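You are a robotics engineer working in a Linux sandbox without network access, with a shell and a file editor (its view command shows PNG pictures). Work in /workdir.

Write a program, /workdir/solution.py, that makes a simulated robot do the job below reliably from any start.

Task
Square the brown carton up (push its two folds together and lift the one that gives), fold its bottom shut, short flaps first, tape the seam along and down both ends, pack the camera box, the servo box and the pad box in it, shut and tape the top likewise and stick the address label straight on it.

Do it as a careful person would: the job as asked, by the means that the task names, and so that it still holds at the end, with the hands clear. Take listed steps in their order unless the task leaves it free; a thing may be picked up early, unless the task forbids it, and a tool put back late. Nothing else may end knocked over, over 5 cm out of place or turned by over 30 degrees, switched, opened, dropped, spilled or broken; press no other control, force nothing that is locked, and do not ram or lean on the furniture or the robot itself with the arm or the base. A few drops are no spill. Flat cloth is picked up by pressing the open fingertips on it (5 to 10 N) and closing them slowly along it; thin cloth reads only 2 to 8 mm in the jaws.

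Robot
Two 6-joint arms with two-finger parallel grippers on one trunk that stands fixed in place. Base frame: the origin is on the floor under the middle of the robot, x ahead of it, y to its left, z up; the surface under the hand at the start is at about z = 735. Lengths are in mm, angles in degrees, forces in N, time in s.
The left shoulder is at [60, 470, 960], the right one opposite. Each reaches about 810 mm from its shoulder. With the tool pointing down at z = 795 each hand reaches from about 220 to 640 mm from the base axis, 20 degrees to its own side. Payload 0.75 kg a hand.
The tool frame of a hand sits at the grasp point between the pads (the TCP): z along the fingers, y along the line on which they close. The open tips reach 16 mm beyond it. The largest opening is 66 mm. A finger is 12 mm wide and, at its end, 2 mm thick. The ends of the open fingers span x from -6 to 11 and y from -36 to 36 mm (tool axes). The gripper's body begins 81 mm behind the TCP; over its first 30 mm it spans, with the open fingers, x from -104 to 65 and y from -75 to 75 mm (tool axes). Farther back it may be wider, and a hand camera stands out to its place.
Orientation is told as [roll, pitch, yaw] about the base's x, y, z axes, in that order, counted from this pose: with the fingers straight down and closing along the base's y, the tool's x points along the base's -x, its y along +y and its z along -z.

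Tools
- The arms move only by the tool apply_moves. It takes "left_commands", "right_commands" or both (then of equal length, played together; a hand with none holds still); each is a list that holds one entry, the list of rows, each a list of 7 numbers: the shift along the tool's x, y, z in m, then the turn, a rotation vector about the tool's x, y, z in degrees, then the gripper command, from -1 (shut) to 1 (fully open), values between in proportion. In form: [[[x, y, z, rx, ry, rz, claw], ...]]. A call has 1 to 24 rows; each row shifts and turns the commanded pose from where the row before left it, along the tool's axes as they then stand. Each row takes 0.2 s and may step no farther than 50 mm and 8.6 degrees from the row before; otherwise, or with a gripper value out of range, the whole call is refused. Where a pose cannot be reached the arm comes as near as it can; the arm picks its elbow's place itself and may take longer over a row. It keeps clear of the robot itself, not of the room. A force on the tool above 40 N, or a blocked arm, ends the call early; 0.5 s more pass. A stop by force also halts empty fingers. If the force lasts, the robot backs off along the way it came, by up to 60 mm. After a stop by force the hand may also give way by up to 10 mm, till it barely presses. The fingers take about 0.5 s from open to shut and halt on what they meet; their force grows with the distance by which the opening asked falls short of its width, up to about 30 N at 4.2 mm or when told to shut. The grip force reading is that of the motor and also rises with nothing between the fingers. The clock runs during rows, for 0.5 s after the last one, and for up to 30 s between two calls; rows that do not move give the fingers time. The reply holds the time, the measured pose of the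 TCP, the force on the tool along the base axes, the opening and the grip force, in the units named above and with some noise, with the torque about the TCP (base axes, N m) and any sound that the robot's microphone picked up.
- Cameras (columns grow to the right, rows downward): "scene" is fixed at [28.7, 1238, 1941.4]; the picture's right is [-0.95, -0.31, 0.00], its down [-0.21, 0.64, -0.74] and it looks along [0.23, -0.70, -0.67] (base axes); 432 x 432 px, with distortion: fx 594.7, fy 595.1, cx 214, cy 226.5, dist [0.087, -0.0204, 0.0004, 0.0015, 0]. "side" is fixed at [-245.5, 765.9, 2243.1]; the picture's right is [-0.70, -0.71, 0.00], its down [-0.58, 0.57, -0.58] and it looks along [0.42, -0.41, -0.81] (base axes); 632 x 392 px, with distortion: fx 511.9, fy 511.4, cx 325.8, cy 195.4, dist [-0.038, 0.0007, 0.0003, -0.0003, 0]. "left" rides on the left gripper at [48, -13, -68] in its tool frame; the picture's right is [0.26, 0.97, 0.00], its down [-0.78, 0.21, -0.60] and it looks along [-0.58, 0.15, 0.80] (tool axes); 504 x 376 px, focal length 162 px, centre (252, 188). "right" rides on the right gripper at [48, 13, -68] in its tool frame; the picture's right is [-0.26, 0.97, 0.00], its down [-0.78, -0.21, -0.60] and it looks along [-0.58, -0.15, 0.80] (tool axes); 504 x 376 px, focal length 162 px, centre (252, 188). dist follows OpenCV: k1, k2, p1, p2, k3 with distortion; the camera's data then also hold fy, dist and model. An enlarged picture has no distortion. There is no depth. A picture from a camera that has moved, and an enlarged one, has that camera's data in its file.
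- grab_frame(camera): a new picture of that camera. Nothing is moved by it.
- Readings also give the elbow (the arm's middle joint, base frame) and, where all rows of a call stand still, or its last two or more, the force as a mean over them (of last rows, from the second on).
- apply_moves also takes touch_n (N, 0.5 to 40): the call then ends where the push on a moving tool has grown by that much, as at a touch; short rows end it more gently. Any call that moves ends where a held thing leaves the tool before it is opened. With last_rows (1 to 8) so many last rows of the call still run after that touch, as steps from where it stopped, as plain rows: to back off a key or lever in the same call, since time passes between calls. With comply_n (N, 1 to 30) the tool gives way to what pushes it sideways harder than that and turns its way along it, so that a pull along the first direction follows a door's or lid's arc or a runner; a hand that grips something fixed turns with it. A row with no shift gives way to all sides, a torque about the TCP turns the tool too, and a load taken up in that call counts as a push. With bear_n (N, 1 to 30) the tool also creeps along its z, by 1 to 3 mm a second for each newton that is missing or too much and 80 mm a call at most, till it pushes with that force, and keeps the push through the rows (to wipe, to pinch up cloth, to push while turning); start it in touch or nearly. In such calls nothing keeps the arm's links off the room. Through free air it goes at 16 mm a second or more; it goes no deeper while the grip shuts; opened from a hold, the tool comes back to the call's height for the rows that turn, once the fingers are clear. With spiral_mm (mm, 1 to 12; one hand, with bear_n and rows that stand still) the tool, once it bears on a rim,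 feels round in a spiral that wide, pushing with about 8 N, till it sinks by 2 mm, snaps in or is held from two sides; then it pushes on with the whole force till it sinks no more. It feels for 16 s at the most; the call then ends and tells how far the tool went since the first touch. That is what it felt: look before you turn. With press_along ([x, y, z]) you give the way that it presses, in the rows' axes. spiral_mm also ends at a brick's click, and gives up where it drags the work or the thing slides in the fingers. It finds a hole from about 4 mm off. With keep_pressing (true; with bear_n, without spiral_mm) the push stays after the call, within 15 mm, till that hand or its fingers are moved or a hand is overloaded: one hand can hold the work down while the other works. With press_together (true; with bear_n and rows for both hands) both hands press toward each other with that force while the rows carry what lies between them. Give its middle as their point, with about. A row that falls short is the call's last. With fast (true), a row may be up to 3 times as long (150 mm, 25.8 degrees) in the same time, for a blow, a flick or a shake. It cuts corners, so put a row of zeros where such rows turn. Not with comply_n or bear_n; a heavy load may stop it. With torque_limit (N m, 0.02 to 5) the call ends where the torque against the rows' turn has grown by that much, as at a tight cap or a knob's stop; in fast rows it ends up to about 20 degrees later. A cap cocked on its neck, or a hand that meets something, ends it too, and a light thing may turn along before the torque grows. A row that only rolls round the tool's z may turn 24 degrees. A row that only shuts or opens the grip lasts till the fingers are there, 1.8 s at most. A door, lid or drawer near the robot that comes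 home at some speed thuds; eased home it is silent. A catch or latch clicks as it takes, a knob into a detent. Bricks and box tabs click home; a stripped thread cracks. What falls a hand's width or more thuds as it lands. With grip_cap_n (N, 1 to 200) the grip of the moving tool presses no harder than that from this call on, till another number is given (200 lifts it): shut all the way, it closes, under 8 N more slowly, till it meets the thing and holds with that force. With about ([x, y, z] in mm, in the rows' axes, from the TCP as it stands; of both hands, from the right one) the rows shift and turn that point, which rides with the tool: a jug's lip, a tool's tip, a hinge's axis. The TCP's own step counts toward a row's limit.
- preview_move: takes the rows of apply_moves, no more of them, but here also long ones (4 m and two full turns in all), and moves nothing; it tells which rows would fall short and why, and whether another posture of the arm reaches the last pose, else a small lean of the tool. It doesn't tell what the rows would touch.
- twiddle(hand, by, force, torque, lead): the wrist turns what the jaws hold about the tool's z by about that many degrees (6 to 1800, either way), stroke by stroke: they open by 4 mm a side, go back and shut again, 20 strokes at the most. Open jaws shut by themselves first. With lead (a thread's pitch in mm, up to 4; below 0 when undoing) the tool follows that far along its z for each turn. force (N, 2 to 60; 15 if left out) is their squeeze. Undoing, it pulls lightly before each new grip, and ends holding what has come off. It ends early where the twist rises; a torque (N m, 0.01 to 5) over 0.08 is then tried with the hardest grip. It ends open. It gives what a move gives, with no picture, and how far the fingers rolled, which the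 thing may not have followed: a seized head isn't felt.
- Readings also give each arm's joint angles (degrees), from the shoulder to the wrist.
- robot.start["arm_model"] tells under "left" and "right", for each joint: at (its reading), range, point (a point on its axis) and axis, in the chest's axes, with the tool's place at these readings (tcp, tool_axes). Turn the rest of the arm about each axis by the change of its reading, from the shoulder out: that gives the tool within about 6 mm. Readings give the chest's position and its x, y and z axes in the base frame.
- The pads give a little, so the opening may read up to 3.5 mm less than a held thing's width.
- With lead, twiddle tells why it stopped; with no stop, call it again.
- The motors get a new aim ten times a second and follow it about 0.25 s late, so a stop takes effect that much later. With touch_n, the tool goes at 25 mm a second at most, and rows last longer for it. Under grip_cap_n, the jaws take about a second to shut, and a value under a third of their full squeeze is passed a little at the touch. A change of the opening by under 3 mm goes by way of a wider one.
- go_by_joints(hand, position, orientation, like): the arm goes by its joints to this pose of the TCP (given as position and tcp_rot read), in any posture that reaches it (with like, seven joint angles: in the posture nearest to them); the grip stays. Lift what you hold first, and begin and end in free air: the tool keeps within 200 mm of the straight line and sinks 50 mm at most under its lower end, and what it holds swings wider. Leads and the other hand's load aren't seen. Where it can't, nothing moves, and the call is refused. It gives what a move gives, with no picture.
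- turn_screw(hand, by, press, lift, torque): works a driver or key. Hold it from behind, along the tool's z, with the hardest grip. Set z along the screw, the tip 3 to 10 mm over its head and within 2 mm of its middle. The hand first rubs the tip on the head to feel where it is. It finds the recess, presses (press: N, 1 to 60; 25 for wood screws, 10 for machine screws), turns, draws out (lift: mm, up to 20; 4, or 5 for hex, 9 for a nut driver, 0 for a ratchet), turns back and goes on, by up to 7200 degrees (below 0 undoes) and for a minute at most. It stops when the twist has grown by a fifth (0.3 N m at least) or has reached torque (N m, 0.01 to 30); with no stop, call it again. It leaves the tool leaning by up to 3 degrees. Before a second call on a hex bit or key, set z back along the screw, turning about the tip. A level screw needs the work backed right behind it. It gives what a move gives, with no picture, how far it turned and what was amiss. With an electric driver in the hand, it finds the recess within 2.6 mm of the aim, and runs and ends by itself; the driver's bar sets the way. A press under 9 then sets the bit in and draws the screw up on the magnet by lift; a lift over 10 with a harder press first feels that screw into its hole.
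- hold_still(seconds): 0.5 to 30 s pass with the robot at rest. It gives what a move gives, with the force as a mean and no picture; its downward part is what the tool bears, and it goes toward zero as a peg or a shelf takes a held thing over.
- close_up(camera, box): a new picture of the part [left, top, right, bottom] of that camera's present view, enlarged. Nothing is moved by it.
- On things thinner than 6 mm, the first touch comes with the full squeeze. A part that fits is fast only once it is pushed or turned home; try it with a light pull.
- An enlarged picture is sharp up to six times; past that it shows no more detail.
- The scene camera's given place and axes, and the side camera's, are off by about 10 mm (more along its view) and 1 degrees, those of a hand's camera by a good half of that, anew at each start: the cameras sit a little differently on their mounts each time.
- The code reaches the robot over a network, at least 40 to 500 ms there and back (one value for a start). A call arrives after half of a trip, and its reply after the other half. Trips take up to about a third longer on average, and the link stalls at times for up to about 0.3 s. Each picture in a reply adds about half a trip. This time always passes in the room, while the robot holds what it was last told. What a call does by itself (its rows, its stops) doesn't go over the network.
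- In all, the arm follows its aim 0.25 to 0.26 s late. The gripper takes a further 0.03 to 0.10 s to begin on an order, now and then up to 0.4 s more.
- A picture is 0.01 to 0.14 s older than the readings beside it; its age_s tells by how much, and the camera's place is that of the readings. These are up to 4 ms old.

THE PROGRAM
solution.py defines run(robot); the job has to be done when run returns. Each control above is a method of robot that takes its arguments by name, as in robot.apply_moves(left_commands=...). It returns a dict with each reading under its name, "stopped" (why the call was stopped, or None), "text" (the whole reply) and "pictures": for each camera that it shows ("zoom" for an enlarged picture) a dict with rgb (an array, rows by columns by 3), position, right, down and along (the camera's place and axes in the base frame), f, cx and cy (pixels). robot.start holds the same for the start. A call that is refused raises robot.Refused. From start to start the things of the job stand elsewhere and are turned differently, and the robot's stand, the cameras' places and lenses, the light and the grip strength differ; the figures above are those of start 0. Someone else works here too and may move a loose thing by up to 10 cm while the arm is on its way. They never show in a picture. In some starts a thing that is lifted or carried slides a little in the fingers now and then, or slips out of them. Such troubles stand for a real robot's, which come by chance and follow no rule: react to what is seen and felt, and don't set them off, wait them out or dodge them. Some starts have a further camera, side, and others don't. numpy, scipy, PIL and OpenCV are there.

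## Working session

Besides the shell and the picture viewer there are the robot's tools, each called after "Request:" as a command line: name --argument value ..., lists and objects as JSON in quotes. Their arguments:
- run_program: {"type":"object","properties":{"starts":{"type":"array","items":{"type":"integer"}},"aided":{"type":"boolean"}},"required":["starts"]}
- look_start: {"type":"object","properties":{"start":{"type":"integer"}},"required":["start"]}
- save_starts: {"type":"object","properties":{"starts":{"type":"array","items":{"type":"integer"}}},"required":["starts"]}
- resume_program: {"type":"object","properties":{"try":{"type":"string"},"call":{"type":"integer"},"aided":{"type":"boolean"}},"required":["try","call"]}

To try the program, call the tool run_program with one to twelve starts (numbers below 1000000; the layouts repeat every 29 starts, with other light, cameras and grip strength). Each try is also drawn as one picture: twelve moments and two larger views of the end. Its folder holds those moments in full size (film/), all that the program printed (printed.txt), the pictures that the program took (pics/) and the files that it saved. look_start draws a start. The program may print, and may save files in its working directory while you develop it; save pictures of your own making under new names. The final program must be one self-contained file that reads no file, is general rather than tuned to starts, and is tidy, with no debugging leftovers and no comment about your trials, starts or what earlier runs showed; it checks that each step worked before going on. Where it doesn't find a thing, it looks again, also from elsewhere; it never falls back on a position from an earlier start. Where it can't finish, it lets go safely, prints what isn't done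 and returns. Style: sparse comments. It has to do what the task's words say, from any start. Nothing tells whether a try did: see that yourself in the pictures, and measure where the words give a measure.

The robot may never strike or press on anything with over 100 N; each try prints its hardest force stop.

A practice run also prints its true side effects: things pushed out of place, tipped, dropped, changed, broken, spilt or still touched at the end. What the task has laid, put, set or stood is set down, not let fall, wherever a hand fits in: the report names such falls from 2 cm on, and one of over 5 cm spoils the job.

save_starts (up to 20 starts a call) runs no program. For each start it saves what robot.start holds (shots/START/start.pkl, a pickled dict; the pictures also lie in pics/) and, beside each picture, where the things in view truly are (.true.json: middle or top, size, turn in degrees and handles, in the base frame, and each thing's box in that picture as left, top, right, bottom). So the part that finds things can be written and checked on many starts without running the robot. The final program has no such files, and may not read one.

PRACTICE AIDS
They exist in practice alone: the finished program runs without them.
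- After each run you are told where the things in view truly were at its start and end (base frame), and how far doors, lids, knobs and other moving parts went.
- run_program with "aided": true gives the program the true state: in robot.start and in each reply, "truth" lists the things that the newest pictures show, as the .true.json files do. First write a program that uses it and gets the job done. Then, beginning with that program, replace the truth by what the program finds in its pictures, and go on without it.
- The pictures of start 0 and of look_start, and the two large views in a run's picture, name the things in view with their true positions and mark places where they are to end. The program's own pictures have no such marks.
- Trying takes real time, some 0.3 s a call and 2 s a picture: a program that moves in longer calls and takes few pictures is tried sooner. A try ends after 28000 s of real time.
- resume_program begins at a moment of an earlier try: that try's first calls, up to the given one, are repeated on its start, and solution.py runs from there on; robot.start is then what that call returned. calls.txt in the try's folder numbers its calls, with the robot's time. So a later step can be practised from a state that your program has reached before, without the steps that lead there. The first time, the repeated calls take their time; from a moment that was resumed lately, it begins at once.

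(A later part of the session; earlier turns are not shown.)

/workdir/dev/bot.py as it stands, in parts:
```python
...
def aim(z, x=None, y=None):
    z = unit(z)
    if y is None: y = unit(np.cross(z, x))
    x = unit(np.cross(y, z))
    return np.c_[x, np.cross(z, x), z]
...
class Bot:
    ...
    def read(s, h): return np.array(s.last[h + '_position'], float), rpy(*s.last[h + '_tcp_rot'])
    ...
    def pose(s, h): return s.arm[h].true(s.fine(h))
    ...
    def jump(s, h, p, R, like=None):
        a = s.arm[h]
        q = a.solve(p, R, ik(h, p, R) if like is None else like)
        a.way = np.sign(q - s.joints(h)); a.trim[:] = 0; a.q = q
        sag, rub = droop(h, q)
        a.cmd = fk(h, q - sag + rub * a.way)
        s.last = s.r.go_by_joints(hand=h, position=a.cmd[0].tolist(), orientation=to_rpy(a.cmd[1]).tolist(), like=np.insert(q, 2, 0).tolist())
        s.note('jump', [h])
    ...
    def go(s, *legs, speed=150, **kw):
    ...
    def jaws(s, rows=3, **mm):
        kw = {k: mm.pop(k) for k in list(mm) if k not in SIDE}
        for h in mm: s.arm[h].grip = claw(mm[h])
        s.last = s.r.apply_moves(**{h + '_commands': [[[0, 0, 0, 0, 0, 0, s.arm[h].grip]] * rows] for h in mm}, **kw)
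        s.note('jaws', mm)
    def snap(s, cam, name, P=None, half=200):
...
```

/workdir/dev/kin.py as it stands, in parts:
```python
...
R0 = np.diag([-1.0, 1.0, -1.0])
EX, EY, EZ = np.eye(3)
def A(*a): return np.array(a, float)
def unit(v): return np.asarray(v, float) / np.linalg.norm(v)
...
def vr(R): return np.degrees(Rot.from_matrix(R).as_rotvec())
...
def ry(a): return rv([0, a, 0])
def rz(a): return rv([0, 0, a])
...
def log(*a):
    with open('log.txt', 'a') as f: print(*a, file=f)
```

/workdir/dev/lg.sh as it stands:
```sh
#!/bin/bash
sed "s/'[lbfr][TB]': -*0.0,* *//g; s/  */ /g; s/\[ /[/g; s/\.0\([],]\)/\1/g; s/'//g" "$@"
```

```bash
cd /workdir; d=$(ls -d runs/* | tail -1); bash dev/lg.sh $d/log.txt | grep -v truth | cut -c1-200; python dev/mont.py 3 500 $d/s[0-9]*.png
```

```text
0 -42 -7 0 21.9 29.8 [-0.2 -3.1 0.9]
{name: red tape gun, centre: [434, -279, 815], size: [307, 125, 58], yaw: -5, tilt: 18, foot_top_z: [740, 890], handles: [[343, -289, 844]]} 21.7 30.4
1 -42 0 0 21.6 29.1 [-0.3 -1. -0.3]
{name: red tape gun, centre: [431, -281, 828], size: [307, 125, 58], yaw: -4, tilt: 1, foot_top_z: [796, 861], handles: [[337, -291, 830]]} 21.6 29.9
2 -40 8 0 21.8 30.3 [0.4 -2.1 -1.2]
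{name: red tape gun, centre: [430, -285, 828], size: [307, 125, 58], yaw: -5, tilt: 3, foot_top_z: [791, 864], handles: [[335, -295, 832]]} 21.8 30.3
3 -33 -5 20 21.9 29.8 [-0.5 0.3 -0.5]
{name: red tape gun, centre: [429, -285, 828], size: [307, 125, 58], yaw: -5, tilt: 1, foot_top_z: [796, 859], handles: [[335, -294, 829]]} 21.9 30.0
4 -33 0 40 21.7 30.0 [1.4 2.4 0.5]
{name: red tape gun, centre: [428, -284, 826], size: [307, 125, 58], yaw: -5, tilt: 2, foot_top_z: [791, 861], handles: [[334, -293, 829]]} 21.7 29.7
5 -45 0 60 22.7 30.2 [0.9 1.5 0.7]
{name: red tape gun, centre: [428, -282, 828], size: [307, 125, 58], yaw: 0, tilt: 3, foot_top_z: [790, 866], handles: [[335, -298, 832]]} 22.0 30.4
```

View /tmp/m.png

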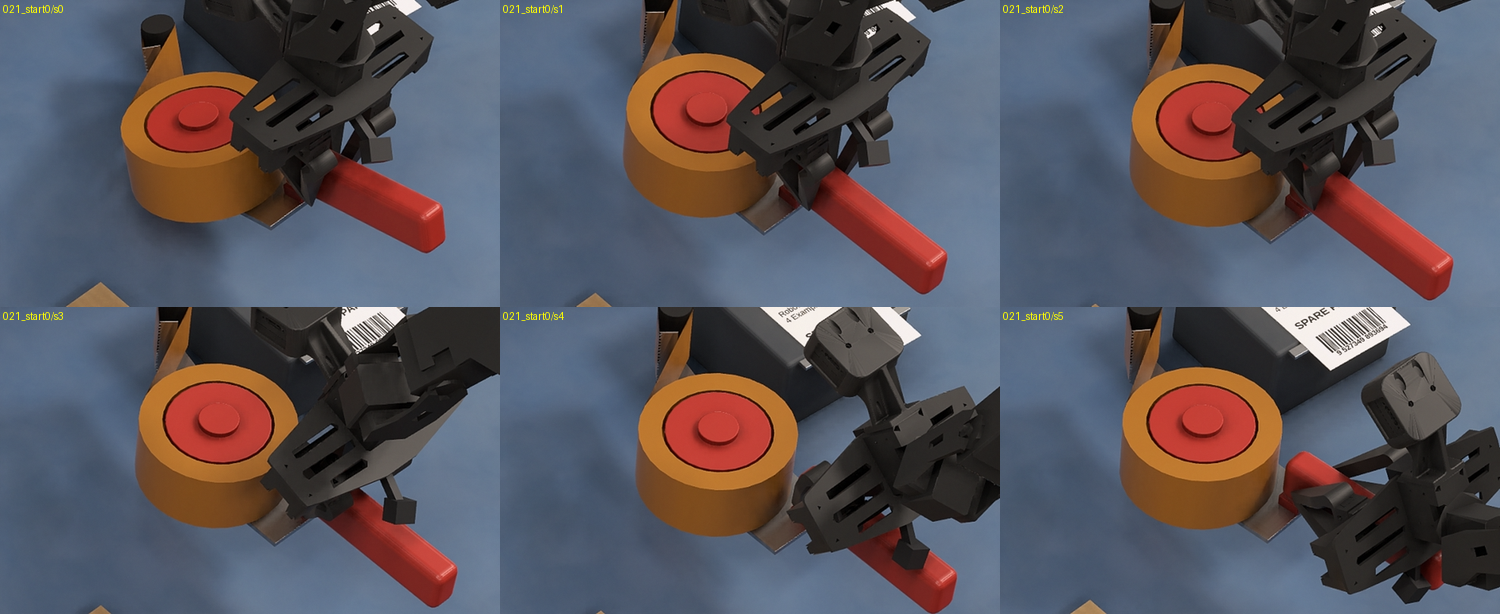

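```bash
cd /workdir; cat > dev/e3.py <<'EOF'
L, Rr = 'left', 'right'
sin = lambda a: np.sin(np.radians(a)); cos = lambda a: np.cos(np.radians(a))
def run(robot):
    b = Bot(robot)
    b.arm[L].off = A(.88,.56+.5,-.39,-3.02,.74,-.27); b.arm[Rr].off = A(-.58,0,.33,2.47,-1.09,4.35)
    G=A(433,-275,764); Rg=rz(-5); g=A(-35,-15.5,0); Rt=ry(-20)@R0
    grip=G+Rg@g; RR=Rg@Rt
    b.jump(Rr,grip+120*EZ,RR); b.go({Rr:(grip+40*EZ,RR,45)},{Rr:(grip,RR,45)},speed=80)
    b.jaws(right=0,rows=4)
    b.go({Rr:(grip+100*EZ,RR)},speed=80)
    n=rz(80)@EX; d=np.cross(EZ,n)
    def gun(P,lean):
        x=-EZ*cos(lean)-d*sin(lean); R=np.c_[x,np.cross(-n,x),-n]; return (P+R@(g-A(142,-49,0)),R@Rt)
    P=A(460,-70,747+12)
    p,R=gun(P+80*EZ,0)
    b.go({Rr:(A(400,-250,1000),RR)},{Rr:(p,R)},speed=120)
    b.snap(Rr,'s2'); b.snap('side','s2b',P+120*EZ,250); log(b.T['red tape gun'])
    RL=aim(A(0,-.5,-1),x=EY)
    b.jump(L,A(300,120,830),RL); b.go({L:(A(300,120,752),RL,66)},speed=60)
    b.go({Rr:gun(P+10*EZ,0)},speed=60)
    def said(): log('SAID',[l for l in b.last['text'].split('\n') if not l.startswith(('left_','right_','time','chest'))])
    for z in (4,0,-4):
        b.go({Rr:gun(P+z*EZ,0)},speed=20); said()
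    b.snap('side','s3b',P,120)
    for k in (1,2):
        b.go({Rr:gun(P+k*60*d-4*EZ,0)},speed=40); said()
        b.snap('side','s4%db'%k,P+60*d,120); log(b.T['red tape gun'])
    b.snap(L,'s43')
    Q=P+120*d
    for k,(z,lean) in enumerate(((25,0),(40,-15),(55,-30),(80,-30),(110,-30))):
        b.go({Rr:gun(Q+z*EZ+10*d,lean)},speed=30); said()
        b.snap('side','s5%db'%k,Q+z*EZ/2,120)
    b.snap(L,'s6')
    log(b.T.keys())
EOF
cat dev/kin.py dev/bot.py dev/e3.py > solution.py
```

```text
(no output)
```

Request:
run_program --starts '[0]' --aided true

```text
start 0: the program ran to its end; ended at 44 s after 30 calls; force stops 0; side effects: carton left is still touched; carton left bottom is still touched; pk gun is still touched; picture: runs/022_start0/film.png
truly, at the start (base frame, mm): brown carton middle [361.0, 96.0, 737.0], turned -94.0 degrees; camera box middle [613.0, 236.0, 752.0], turned 89.0 degrees; brown carton inside top [317.0, 99.0, 813.0], turned -94.0 degrees; servo box middle [523.0, 282.0, 755.0], turned -104.0 degrees; pad box middle [439.0, 391.0, 751.0], turned 6.0 degrees; address label middle [498.0, -450.0, 810.0], turned -100.0 degrees; ball of twine middle [435.0, 520.0, 770.0], turned -90.0 degrees; brown carton back bottom flap middle [261.0, -47.0, 746.0], turned to 0.0 degrees (shut 90.0, open 0.0); brown carton back wall middle [350.0, -54.0, 746.0], turned to 178.0 degrees (shut 90.0, open 0.0); brown carton left wall middle [364.0, 131.0, 743.0], turned to 2.0 degrees (shut 90.0, open 0.0); brown carton left top flap middle [449.0, 124.0, 743.0], turned to 0.0 degrees (shut 90.0, open 0.0); brown carton back top flap middle [438.0, -61.0, 746.0], turned to 0.0 degrees (shut 90.0, open 0.0); brown carton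 front bottom flap middle [273.0, 103.0, 737.0], turned to 0.0 degrees (shut 90.0, open 0.0); brown carton left bottom flap middle [279.0, 137.0, 743.0], turned to 0.0 degrees (shut 90.0, open 0.0); brown carton front top flap middle [450.0, 89.0, 737.0], turned to 0.0 degrees (shut 90.0, open 0.0); red tape gun middle [433.0, -275.0, 764.0], turned -5.0 degrees
truly, at the end (base frame, mm): brown carton middle [366.0, 90.0, 737.0], turned -94.0 degrees; camera box middle [613.0, 236.0, 752.0], turned 89.0 degrees; brown carton inside top [322.0, 93.0, 813.0], turned -94.0 degrees; servo box middle [523.0, 282.0, 755.0], turned -104.0 degrees; pad box middle [439.0, 391.0, 751.0], turned 6.0 degrees; brown carton left bottom flap middle [284.0, 131.0, 743.0], turned to 0.4 degrees (shut 90.0, open 0.0); brown carton front bottom flap middle [278.0, 96.0, 737.0], turned to -0.0 degrees (shut 90.0, open 0.0); brown carton left wall middle [369.0, 125.0, 743.0], turned to 2.0 degrees (shut 90.0, open 0.0); red tape gun middle [442.0, -63.0, 952.0], turned 148.0 degrees; brown carton left top flap middle [454.0, 119.0, 743.0], turned to 0.0 degrees (shut 90.0, open 0.0); brown carton front top flap middle [455.0, 83.0, 737.0], turned to 0.0 degrees (shut 90.0, open 0.0); brown carton back bottom flap middle [267.0, -54.0, 746.0], turned to 0.0 degrees (shut 90.0, open 0.0); brown carton back wall middle [356.0, -60.0, 746.0], turned to 178.0 degrees (shut 90.0, open 0.0); brown carton back top flap middle [444.0, -66.0, 746.0], turned to 0.5 degrees (shut 90.0, open 0.0); leaflet middle [789.0, 70.0, 868.0], turned -97.0 degrees; ball of twine middle [435.0, 520.0, 770.0], turned -90.0 degrees
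truly, parts that move: brown carton back bottom flap turns from 90 (shut) to 0 (open) degrees: 0 at the start, 0 to 0 on the way, 0 at the end; brown carton back wall turns from 90 (shut) to 0 (open) degrees: 178 at the start, 178 to 178 on the way, 178 at the end; brown carton left wall turns from 90 (shut) to 0 (open) degrees: 2 at the start, 2 to 2 on the way, 2 at the end; brown carton left top flap turns from 90 (shut) to 0 (open) degrees: 0 at the start, 0 to 0 on the way, 0 at the end; brown carton back top flap turns from 90 (shut) to 0 (open) degrees: 0 at the start, 0 to 0.6 on the way, 0.5 at the end; brown carton front bottom flap turns from 90 (shut) to 0 (open) degrees: 0 at the start, 0 to 0 on the way, -0 at the end; brown carton left bottom flap turns from 90 (shut) to 0 (open) degrees: 0 at the start, 0 to 0.4 on the way, 0.4 at the end; brown carton front top flap turns from 90 (shut) to 0 (open) degrees: 0 at the start, 0 to 0 on the way, 0 at the end
```

```bash
cd /workdir; d=$(ls -d runs/* | tail -1); bash dev/lg.sh $d/log.txt | tail -n +5| cut -c1-230; python dev/mont.py 4 470 $d/s[0-9]*.png
```

```text
14 move r [493. -75.8 1016. ] err [-0.6 -0.5 -7.1] [-0.8 0.3 0.3] F [1.5 -0.1 -3.1] op 21.8 
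 truth s2 ([361, 96, 737], -94, 0) {bw: 178, lw: 2, }
 truth s2b ([361, 96, 737], -94, 0) {bw: 178, lw: 2, }
{name: red tape gun, centre: [510, -75, 972], size: [307, 125, 58], yaw: 82, tilt: 101, foot_top_z: [815, 1129], handles: [[490, -90, 1064]]}
17 jump l [300. 120. 830.] err [-0.7 -0.1 -0.3] [0. -0. 0.] F [-0.1 -0.1 1.8] op 65.9 
19 move l [300. 120. 752.] err [0.7 -3.6 6.4] [-0.6 -0.2 -0.1] F [-3.7 6.8 13.1] op 65.9 
21 move r [493. -75.8 946. ] err [-1.8 -0.6 -6.5] [-0.8 0.4 0. ] F [1.2 0.4 -3.2] op 21.8 
22 move r [493. -75.8 940. ] err [-1.8 0. -3.7] [-0.2 0.7 -0.1] F [-0.4 -1.5 1.1] op 21.8 
SAID ["right joints allow a turn about the tools z of: [120, -230]"]
24 move r [493. -75.8 936. ] err [-1.2 0.9 0. ] [0.3 0.7 -0.3] F [0.5 0.1 3.1] op 21.8 
SAID ["right joints allow a turn about the tools z of: [120, -230]"]
25 move r [493. -75.8 932. ] err [-0.4 1.4 3.7] [0.7 0.9 -0.5] F [-1.1 -1.3 5. ] op 21.8 
SAID ["right joints allow a turn about the tools z of: [120, -220]"]
 truth s3b ([365, 91, 737], -94, 0) {lB: 0.4, lw: 2, bw: 178, bT: 0.6}
28 move r [433.9 -65.4 932. ] err [2.6 -0.8 4.9] [0.6 0.1 -0.5] F [6. 2.7 -0.4] op 21.8 
SAID ["right joints allow a turn about the tools z of: [130, -220]"]
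 truth s41b ([365, 91, 737], -94, 0) {lB: 0.4, lw: 2, bw: 178, bT: 0.5}
{name: red tape gun, centre: [453, -64, 901], size: [307, 125, 58], yaw: 80, tilt: 103, foot_top_z: [744, 1057], handles: [[433, -81, 992]]}
30 move r [374.8 -55. 932. ] err [2.4 0.7 5.1] [0.7 -0.1 -0.6] F [4.8 1.7 -0.7] op 21.8 
SAID ["right joints allow a turn about the tools z of: [140, -210]"]
 truth s42b ([366, 91, 737], -94, 0) {lB: 0.4, lw: 2, bw: 178, bT: 0.5}
{name: red tape gun, centre: [394, -52, 901], size: [307, 125, 58], yaw: 80, tilt: 103, foot_top_z: [744, 1057], handles: [[374, -69, 992]]}
 truth s43 ([366, 91, 737], -94, 0) {lB: 0.4, lw: 2, bw: 178, bT: 0.5}
33 move r [365. -53.2 961. ] err [-0.5 -0. -9.7] [-1. 0.8 -0.2] F [4.4 3.2 -5.9] op 21.8 
SAID ["right joints allow a turn about the tools z of: [130, -210]"]
 truth s50b ([366, 90, 737], -94, 0) {lB: 0.4, lw: 2, bw: 178, bT: 0.5}
36 move r [409. -61. 961.3] err [-1.8 -1.2 -7.5] [-0.6 0.4 -0.2] F [-4. -2.8 -3. ] op 21.8 
SAID ["right joints allow a turn about the tools z of: [110, -240]"]
 truth s51b ([366, 90, 737], -94, 0) {lB: 0.4, lw: 2, bw: 178, bT: 0.5}
39 move r [447.7 -67.8 950.5] err [-0.8 -0.6 -6.7] [-0.7 0. 0.1] F [-5.2 -1.9 -2.6] op 21.8 
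SAID ["right joints allow a turn about the tools z of: [90, -260]"]
 truth s52b ([366, 90, 737], -94, 0) {lB: 0.4, lw: 2, bw: 178, bT: 0.5}
41 move r [447.7 -67.8 975.5] err [0.6 -1.2 -10.6] [-0.8 0.4 0.3] F [-1. -0.5 -6.8] op 21.8 
SAID ["right joints allow a turn about the tools z of: [80, -260]"]
 truth s53b ([366, 90, 737], -94, 0) {lB: 0.4, lw: 2, bw: 178, bT: 0.5}
44 move r [447.7 -67.8 1005.5] err [1.2 -0.9 -11.1] [-0.7 0.5 0.2] F [-0.7 0.2 -7.2] op 21.8 
SAID ["right joints allow a turn about the tools z of: [80, -270]"]
 truth s54b ([366, 90, 737], -94, 0) {lB: 0.4, lw: 2, bw: 178, bT: 0.5}
 truth s6 ([366, 90, 737], -94, 0) {lB: 0.4, lw: 2, bw: 178, bT: 0.5}
dict_keys([brown carton, camera box, inside, servo box, pad box, address label, red tape gun, back top flap, back wall, ball of twine, front top flap, left wall, left top flap, back bottom flap, left bottom flap, leaflet, front bo
```

View /tmp/m.png

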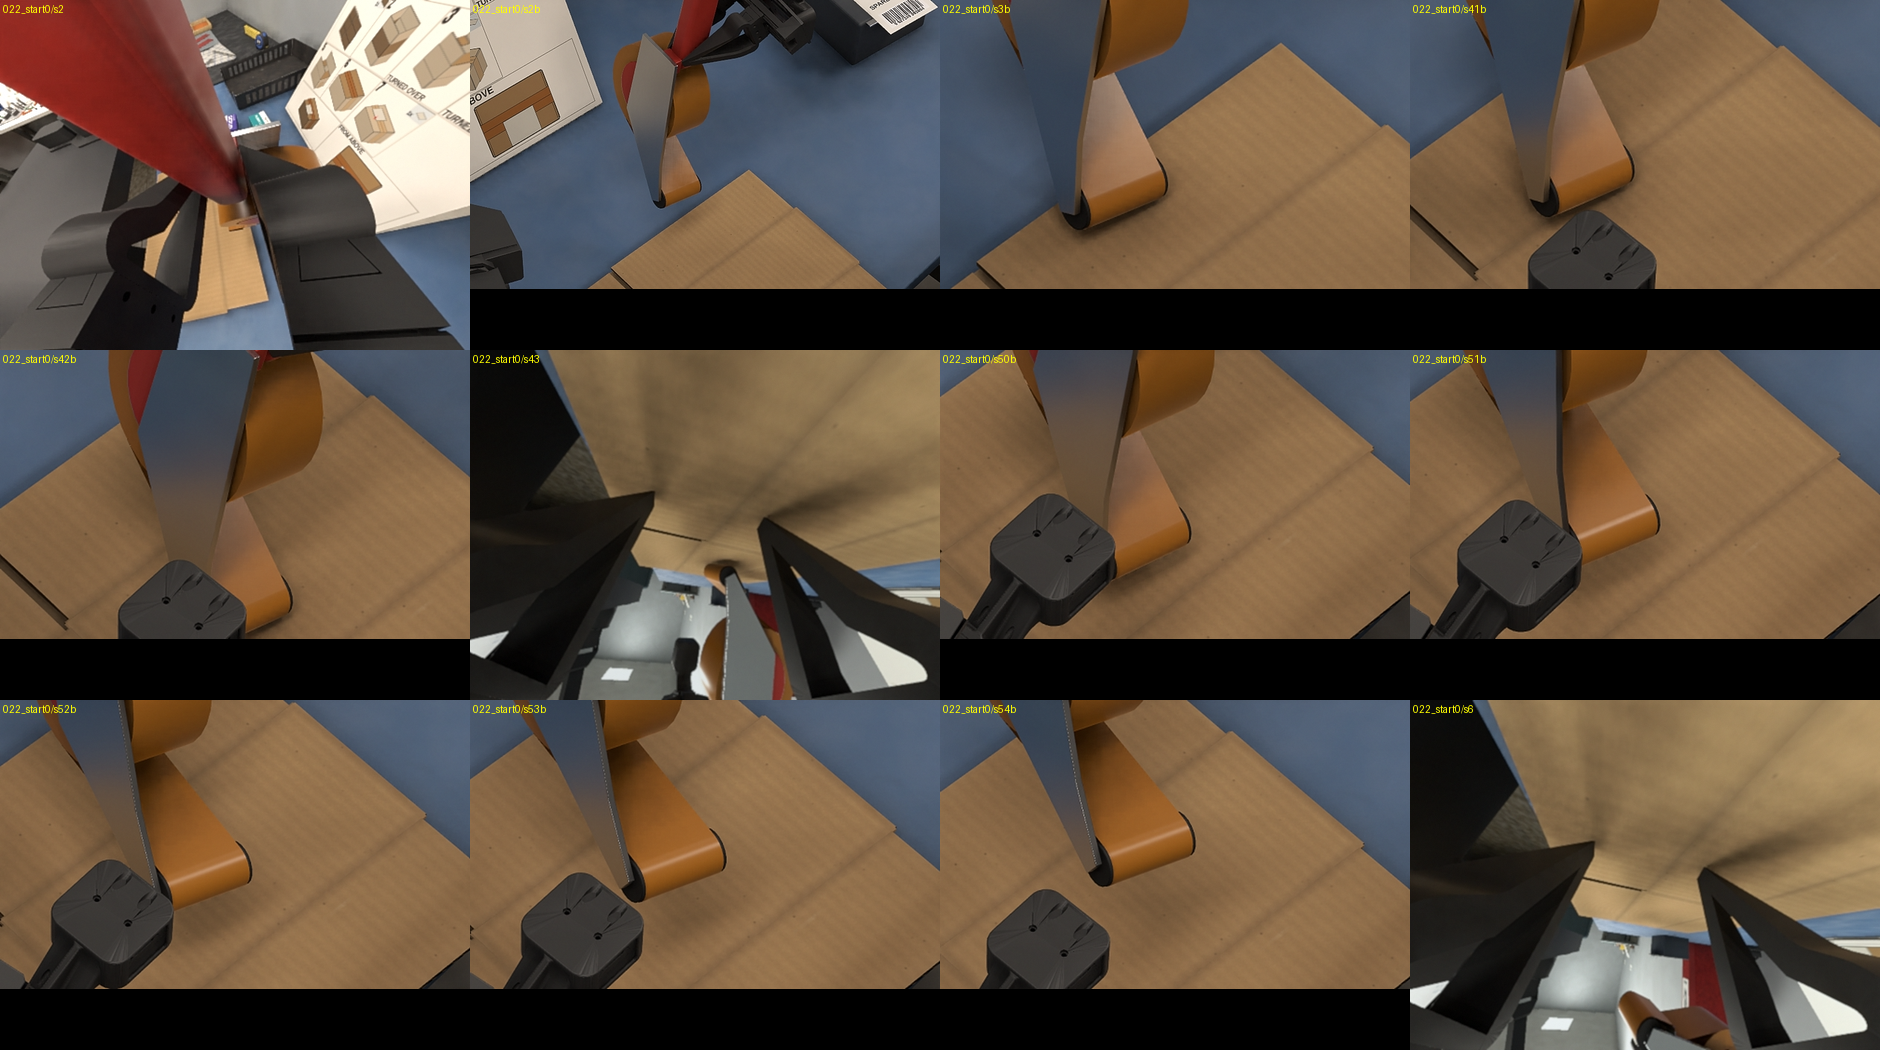

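```bash
cd /workdir; python - <<'EOF'
s=open('dev/e3.py').read()
i=s.index("    n=rz(80)@EX")
s=s[:i]+'''    n=rz(80)@EX; d=np.cross(EZ,n)
    H=dict(R=Rt.T,p=-Rt.T@g)   # gun in tool frame
    def gun(P,lean):
        x=-EZ*cos(lean)-d*sin(lean); Rw=np.c_[x,np.cross(-n,x),-n]; R=Rw@H['R'].T
        return (P-Rw@A(142,-49,0)-R@H['p'],R)
    def measure(name,P,half=120):
        b.snap('side',name,P,half); t=b.T['red tape gun']; p,R=b.pose(Rr)
        v=R.T@(A(*t['handles'][0])-t['centre']); x=unit(-v*A(1,0,1)); H['R']=np.c_[x,EY,np.cross(x,EY)]; H['p']=R.T@(A(*t['centre'])-p)
        log('inhand',vr(Rt@H['R']),H['p'],v,t['tilt'])
    P=A(470,-70,747+12)
    p,R=gun(P+80*EZ,0)
    b.go({Rr:(A(400,-250,1000),RR)},{Rr:(p,R)},speed=120)
    measure('s2b',P+120*EZ,250)
    RL=aim(A(0,-.5,-1),x=EY)
    b.jump(L,A(270,170,830),RL); b.go({L:(A(270,170,752),RL,66)},speed=60)
    def said(): log('SAID',[l for l in b.last['text'].split('\\n') if not l.startswith(('left','right','time','chest'))])
    for k,lean in enumerate((0,45,-36)):
        Q=P+k*60*d
        b.go({Rr:gun(Q+25*EZ,lean)},speed=80)
        b.go({Rr:gun(Q-3*EZ,lean)},speed=30); said()
        measure('s3%da'%k,Q+20*EZ)
        b.go({Rr:gun(Q+45*d-3*EZ,lean)},speed=30); said()
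        measure('s3%db'%k,Q+20*EZ)
        b.snap(L,'s3%dc'%k,Q+30*d,80)
        b.go({Rr:gun(Q+50*d+25*EZ,lean)},speed=30); said()
    measure('s4',Q+20*EZ)
'''
open('dev/e3.py','w').write(s)
EOF
cat dev/kin.py dev/bot.py dev/e3.py > solution.py
```

```text
(no output)
```

Request:
run_program --starts '[0]' --aided true

```text
start 0: the program crashed; ended at 28 s after 16 calls; force stops 0; side effects: carton left bottom is still touched; pk gun is still touched; picture: runs/023_start0/film.png
truly, at the start (base frame, mm): brown carton middle [361.0, 96.0, 737.0], turned -94.0 degrees; camera box middle [613.0, 236.0, 752.0], turned 89.0 degrees; brown carton inside top [317.0, 99.0, 813.0], turned -94.0 degrees; servo box middle [523.0, 282.0, 755.0], turned -104.0 degrees; pad box middle [439.0, 391.0, 751.0], turned 6.0 degrees; address label middle [498.0, -450.0, 810.0], turned -100.0 degrees; ball of twine middle [435.0, 520.0, 770.0], turned -90.0 degrees; brown carton back bottom flap middle [261.0, -47.0, 746.0], turned to 0.0 degrees (shut 90.0, open 0.0); brown carton back wall middle [350.0, -54.0, 746.0], turned to 178.0 degrees (shut 90.0, open 0.0); brown carton left wall middle [364.0, 131.0, 743.0], turned to 2.0 degrees (shut 90.0, open 0.0); brown carton left top flap middle [449.0, 124.0, 743.0], turned to 0.0 degrees (shut 90.0, open 0.0); brown carton back top flap middle [438.0, -61.0, 746.0], turned to 0.0 degrees (shut 90.0, open 0.0); brown carton front bottom flap middle [273.0, 103.0, 737.0], turned to 0.0 degrees (shut 90.0, open 0.0); brown carton left bottom flap middle [279.0, 137.0, 743.0], turned to 0.0 degrees (shut 90.0, open 0.0); brown carton front top flap middle [450.0, 89.0, 737.0], turned to 0.0 degrees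 (shut 90.0, open 0.0); red tape gun middle [433.0, -275.0, 764.0], turned -5.0 degrees
truly, at the end (base frame, mm): brown carton middle [366.0, 90.0, 737.0], turned -95.0 degrees; camera box middle [613.0, 236.0, 752.0], turned 89.0 degrees; brown carton inside top [321.0, 93.0, 813.0], turned -95.0 degrees; servo box middle [523.0, 282.0, 755.0], turned -104.0 degrees; pad box middle [439.0, 391.0, 751.0], turned 6.0 degrees; address label middle [498.0, -450.0, 810.0], turned -100.0 degrees; brown carton left bottom flap middle [284.0, 132.0, 743.0], turned to 0.3 degrees (shut 90.0, open 0.0); red tape gun middle [467.0, -70.0, 915.0], turned -172.0 degrees; brown carton front bottom flap middle [277.0, 97.0, 737.0], turned to 0.0 degrees (shut 90.0, open 0.0); brown carton left wall middle [368.0, 125.0, 743.0], turned to 2.0 degrees (shut 90.0, open 0.0); brown carton left top flap middle [453.0, 118.0, 743.0], turned to 0.0 degrees (shut 90.0, open 0.0); brown carton front top flap middle [454.0, 83.0, 737.0], turned to 0.0 degrees (shut 90.0, open 0.0); brown carton back top flap middle [442.0, -67.0, 746.0], turned to 0.5 degrees (shut 90.0, open 0.0); brown carton back bottom flap middle [265.0, -53.0, 746.0], turned to 0.0 degrees (shut 90.0, open 0.0); brown carton back wall middle [354.0, -60.0, 746.0], turned to 178.0 degrees (shut 90.0, open 0.0); leaflet middle [789.0, 70.0, 868.0], turned -97.0 degrees
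truly, parts that move: brown carton back bottom flap turns from 90 (shut) to 0 (open) degrees: 0 at the start, 0 to 0 on the way, 0 at the end; brown carton back wall turns from 90 (shut) to 0 (open) degrees: 178 at the start, 178 to 178 on the way, 178 at the end; brown carton left wall turns from 90 (shut) to 0 (open) degrees: 2 at the start, 2 to 2 on the way, 2 at the end; brown carton left top flap turns from 90 (shut) to 0 (open) degrees: 0 at the start, 0 to 0 on the way, 0 at the end; brown carton back top flap turns from 90 (shut) to 0 (open) degrees: 0 at the start, 0 to 0.6 on the way, 0.5 at the end; brown carton front bottom flap turns from 90 (shut) to 0 (open) degrees: 0 at the start, 0 to 0 on the way, 0 at the end; brown carton left bottom flap turns from 90 (shut) to 0 (open) degrees: 0 at the start, 0 to 0.3 on the way, 0.3 at the end; brown carton front top flap turns from 90 (shut) to 0 (open) degrees: 0 at the start, 0 to 0 on the way, 0 at the end
Traceback (most recent call last):
  File "solution.py", line 213, in run
    b.go({Rr:gun(Q+25*EZ,lean)},speed=80)
    ~~~~^^^^^^^^^^^^^^^^^^^^^^^^^^^^^^^^^
  File "solution.py", line 150, in go
    return s.play(tracks, **kw)
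           ~~~~~~^^^^^^^^^^^^^^
  File "solution.py", line 125, in play
    q = a.solve(p, R, q); Q[h].append((q, g))
  File "solution.py", line 84, in solve
    raise Stop(f'{s.h} hand cannot reach {p} {to_rpy(R)} {q}')
<run_path>.Stop: right hand cannot reach [338.1 -42.7 940. ] [ 51.9  41.6 -59.7] [ 57.1  11.5 122.6 173.5  18.  -42.6]
```

```bash
cd /workdir; d=$(ls -d runs/* | tail -1); bash dev/lg.sh $d/log.txt | tail -n +5| grep -v -F -e "SAID []" -e truth | cut -c1-230; python dev/mont.py 4 470 $d/s[0-9]*.png
```

```text
14 move r [503. -75.8 1016. ] err [-0.6 -1. -8. ] [-1.1 0.4 0.3] F [0.8 -0.1 -1.8] op 21.8 
inhand [0. 15.6 0. ] [-32.4 17. 18.7] [75.5 -17.6 -54.1] 105
17 jump l [270. 170. 830.] err [0. 0.2 0. ] [0. -0. 0.1] F [0.9 0.9 1.1] op 65.9 
19 move l [270. 170. 752.] err [2. -4.4 4.6] [-0.7 -0.7 -0.7] F [-2.9 4.3 10.3] op 65.8 
21 move r [502.1 -71.9 963.2] err [-1.4 -1. -7.6] [-0.4 1. 0.2] F [-6.2 -3.3 -4.8] op 21.8 
22 move r [502.1 -71.9 935.2] err [-0.1 1.3 2.9] [0.3 0.3 -0.5] F [2.2 0.6 5.8] op 21.8 
inhand [0. 15.4 0. ] [-33.6 16.3 18.4] [76.6 -16.8 -54.4] 90
25 move r [458.7 -63.4 936. ] err [1. 0.4 2.6] [0.6 -0. -0.4] F [6.1 1.9 -0.5] op 21.8 
inhand [0. 14.8 0. ] [-33.2 16.3 18.2] [76.4 -16.4 -53. ] 90
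28 move r [453.6 -63. 963.7] err [-1.3 -0.4 -10.1] [-0.7 1.2 0.1] F [0.7 0.9 -6.8] op 21.8 
```

View /tmp/m.png

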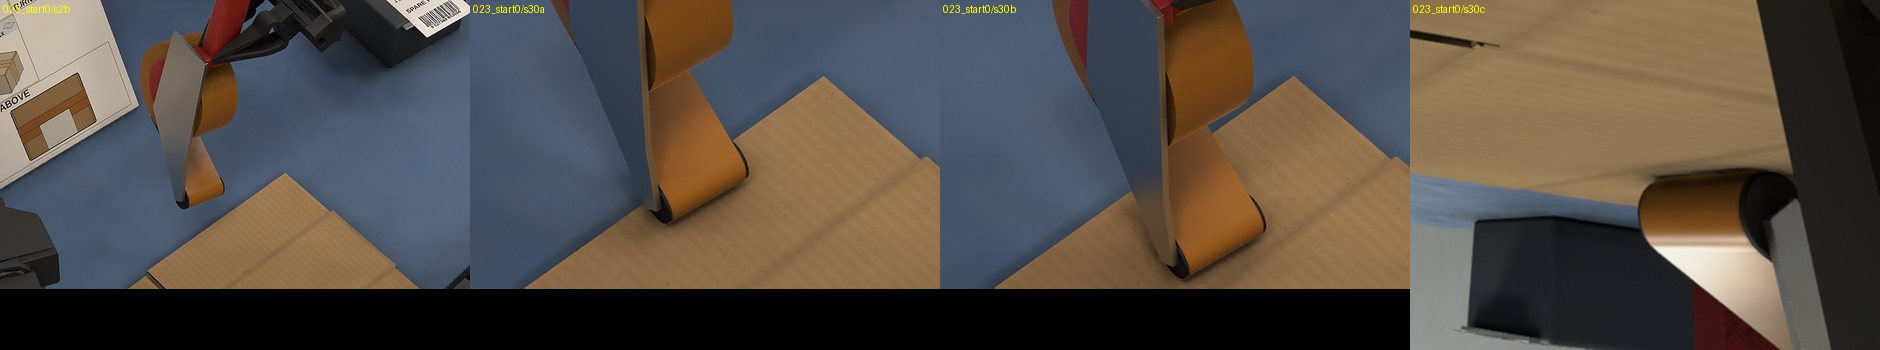

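```bash
cd /workdir; python - <<'EOF'
s=open('dev/e3.py').read()
s=s.replace("n=rz(80)@EX","n=rz(105)@EX").replace("P=A(470,-70,747+12)","P=A(470,-40,747+12)")
i=s.index("    for k,lean in enumerate")
s=s[:i]+'''    for k,lean in enumerate((0,40,-36)):
        Q=P+k*50*d
        b.go({Rr:gun(Q+25*EZ,lean)},speed=80)
        b.go({Rr:gun(Q-6*EZ,lean)},speed=30); said()
        b.go({Rr:gun(Q+45*d-6*EZ,lean)},speed=30); said()
        measure('s3%da'%k,Q+20*EZ)
        b.go({Rr:gun(Q+80*d+30*EZ,lean)},speed=30); said()
        measure('s3%db'%k,Q+20*EZ)
        b.snap(L,'s3%dc'%k,Q+30*d,120)
'''
open('dev/e3.py','w').write(s)
EOF
cat dev/kin.py dev/bot.py dev/e3.py > solution.py
```

```text
(no output)
```

Request:
run_program --starts '[0]' --aided true

```text
start 0: the program crashed; ended at 40 s after 24 calls; force stops 0; side effects: carton left bottom is still touched; pk gun is still touched; picture: runs/024_start0/film.png
truly, at the start (base frame, mm): brown carton middle [361.0, 96.0, 737.0], turned -94.0 degrees; camera box middle [613.0, 236.0, 752.0], turned 89.0 degrees; brown carton inside top [317.0, 99.0, 813.0], turned -94.0 degrees; servo box middle [523.0, 282.0, 755.0], turned -104.0 degrees; pad box middle [439.0, 391.0, 751.0], turned 6.0 degrees; address label middle [498.0, -450.0, 810.0], turned -100.0 degrees; ball of twine middle [435.0, 520.0, 770.0], turned -90.0 degrees; brown carton back bottom flap middle [261.0, -47.0, 746.0], turned to 0.0 degrees (shut 90.0, open 0.0); brown carton back wall middle [350.0, -54.0, 746.0], turned to 178.0 degrees (shut 90.0, open 0.0); brown carton left wall middle [364.0, 131.0, 743.0], turned to 2.0 degrees (shut 90.0, open 0.0); brown carton left top flap middle [449.0, 124.0, 743.0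], turned to 0.0 degrees (shut 90.0, open 0.0); brown carton back top flap middle [438.0, -61.0, 746.0], turned to 0.0 degrees (shut 90.0, open 0.0); brown carton front bottom flap middle [273.0, 103.0, 737.0], turned to 0.0 degrees (shut 90.0, open 0.0); brown carton left bottom flap middle [279.0, 137.0, 743.0], turned to 0.0 degrees (shut 90.0, open 0.0); brown carton front top flap middle [450.0, 89.0, 737.0], turned to 0.0 degrees (shut 90.0, open 0.0); red tape gun middle [433.0, -275.0, 764.0], turned -5.0 degrees
truly, at the end (base frame, mm): brown carton middle [366.0, 91.0, 737.0], turned -95.0 degrees; camera box middle [613.0, 236.0, 752.0], turned 89.0 degrees; brown carton inside top [322.0, 94.0, 813.0], turned -95.0 degrees; servo box middle [523.0, 282.0, 755.0], turned -104.0 degrees; pad box middle [439.0, 391.0, 751.0], turned 6.0 degrees; address label middle [498.0, -450.0, 810.0], turned -100.0 degrees; brown carton left bottom flap middle [285.0, 133.0, 743.0], turned to 0.3 degrees (shut 90.0, open 0.0); red tape gun middle [289.0, -90.0, 923.0], turned 14.0 degrees; brown carton front bottom flap middle [278.0, 98.0, 737.0], turned to 0.0 degrees (shut 90.0, open 0.0); brown carton left wall middle [369.0, 126.0, 743.0], turned to 2.0 degrees (shut 90.0, open 0.0); brown carton left top flap middle [454.0, 119.0, 743.0], turned to 0.0 degrees (shut 90.0, open 0.0); brown carton front top flap middle [455.0, 83.0, 737.0], turned to 0.0 degrees (shut 90.0, open 0.0); brown carton back bottom flap middle [266.0, -51.0, 746.0], turned to 0.0 degrees (shut 90.0, open 0.0); brown carton back wall middle [354.0, -59.0, 746.0], turned to 178.0 degrees (shut 90.0, open 0.0); brown carton back top flap middle [443.0, -66.0, 746.0], turned to 0.5 degrees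 (shut 90.0, open 0.0); ball of twine middle [435.0, 520.0, 770.0], turned -90.0 degrees
truly, parts that move: brown carton back bottom flap turns from 90 (shut) to 0 (open) degrees: 0 at the start, 0 to 0 on the way, 0 at the end; brown carton back wall turns from 90 (shut) to 0 (open) degrees: 178 at the start, 178 to 178 on the way, 178 at the end; brown carton left wall turns from 90 (shut) to 0 (open) degrees: 2 at the start, 2 to 2 on the way, 2 at the end; brown carton left top flap turns from 90 (shut) to 0 (open) degrees: 0 at the start, 0 to 0 on the way, 0 at the end; brown carton back top flap turns from 90 (shut) to 0 (open) degrees: 0 at the start, 0 to 0.7 on the way, 0.5 at the end; brown carton front bottom flap turns from 90 (shut) to 0 (open) degrees: 0 at the start, 0 to 0 on the way, 0 at the end; brown carton left bottom flap turns from 90 (shut) to 0 (open) degrees: 0 at the start, 0 to 0.3 on the way, 0.3 at the end; brown carton front top flap turns from 90 (shut) to 0 (open) degrees: 0 at the start, 0 to 0 on the way, 0 at the end
Traceback (most recent call last):
  File "solution.py", line 213, in run
    b.go({Rr:gun(Q+25*EZ,lean)},speed=80)
    ~~~~^^^^^^^^^^^^^^^^^^^^^^^^^^^^^^^^^
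  File "solution.py", line 150, in go
    return s.play(tracks, **kw)
           ~~~~~~^^^^^^^^^^^^^^
  File "solution.py", line 125, in play
    q = a.solve(p, R, q); Q[h].append((q, g))
  File "solution.py", line 84, in solve
    raise Stop(f'{s.h} hand cannot reach {p} {to_rpy(R)} {q}')
<run_path>.Stop: right hand cannot reach [499.5 -29.5 909.8] [ -54.1   43.5 -118.5] [ 28.9  75.5  10.9  62.5  98.5 126.2]
```

```bash
cd /workdir; d=$(ls -d runs/* | tail -1); bash dev/lg.sh $d/log.txt | tail -n +5| grep -v -F -e "SAID []" -e truth | cut -c1-230; python dev/mont.py 3 520 $d/s3*.png
```

```text
14 move r [502.4 -31.3 1016. ] err [0.2 0. -9.2] [-1.3 0.6 0.2] F [-6.9 -3.3 -4.4] op 21.8 
inhand [0. 13.3 0. ] [-30.9 16.2 18.8] [77.6 -17.1 -51. ] 102
17 jump l [270. 170. 830.] err [0.1 0.4 0.6] [0.2 0.1 0.1] F [0.8 -0.3 2.5] op 65.9 
19 move l [270. 170. 752.] err [1.3 -4.2 4.7] [-0.7 -0.4 -0.6] F [-5.1 4.9 13.4] op 65.7 
20 move r [501.4 -30.3 962.1] err [-0.8 -0.9 -8.7] [-0.7 0.9 0.1] F [-7.4 -5.9 -3.8] op 21.8 
22 move r [501.4 -30.3 931.1] err [-0.5 2.5 5.9] [0.8 0.9 -0.9] F [2.3 0.7 8.1] op 21.8 
25 move r [457.9 -42. 931.1] err [0.4 1.7 7. ] [0.5 -0.1 -0.7] F [6.5 3.3 2.1] op 21.8 
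inhand [0. 12.1 0. ] [-33.2 15.2 17.1] [78.9 -16.9 -49.4] 89
28 move r [424.6 -48.9 968.2] err [-0. -1. -9.9] [-1. 0.3 0.3] F [7.3 3.7 -5.3] op 21.8 
inhand [0. 11.7 0. ] [-33.3 14.3 16.9] [79.1 -15.9 -48.8] 89
31 move r [335.3 -72.8 943.6] err [-0.5 -1.9 -7. ] [-0.9 1.1 -0. ] F [4.8 2.4 -5.9] op 21.8 
33 move r [335.3 -72.8 912.6] err [-0.8 0.7 3.9] [0.5 -1.1 0.3] F [0.5 0.3 4.3] op 21.8 
36 move r [291.8 -84.5 912.6] err [1.1 0.8 3.9] [0.3 -1.2 0.4] F [3.9 2.9 -1.4] op 21.8 
inhand [0. 11.8 0. ] [-33. 16.2 17.8] [80.2 -16.7 -49.7] 90
39 move r [256.7 -94.8 947.6] err [-2.4 -2. -6.4] [-0.9 1. -0.1] F [2.9 3.4 -6.5] op 21.8 
inhand [0. 11.7 0. ] [-32.7 16.8 17.3] [79.6 -17.5 -49.3] 89
```

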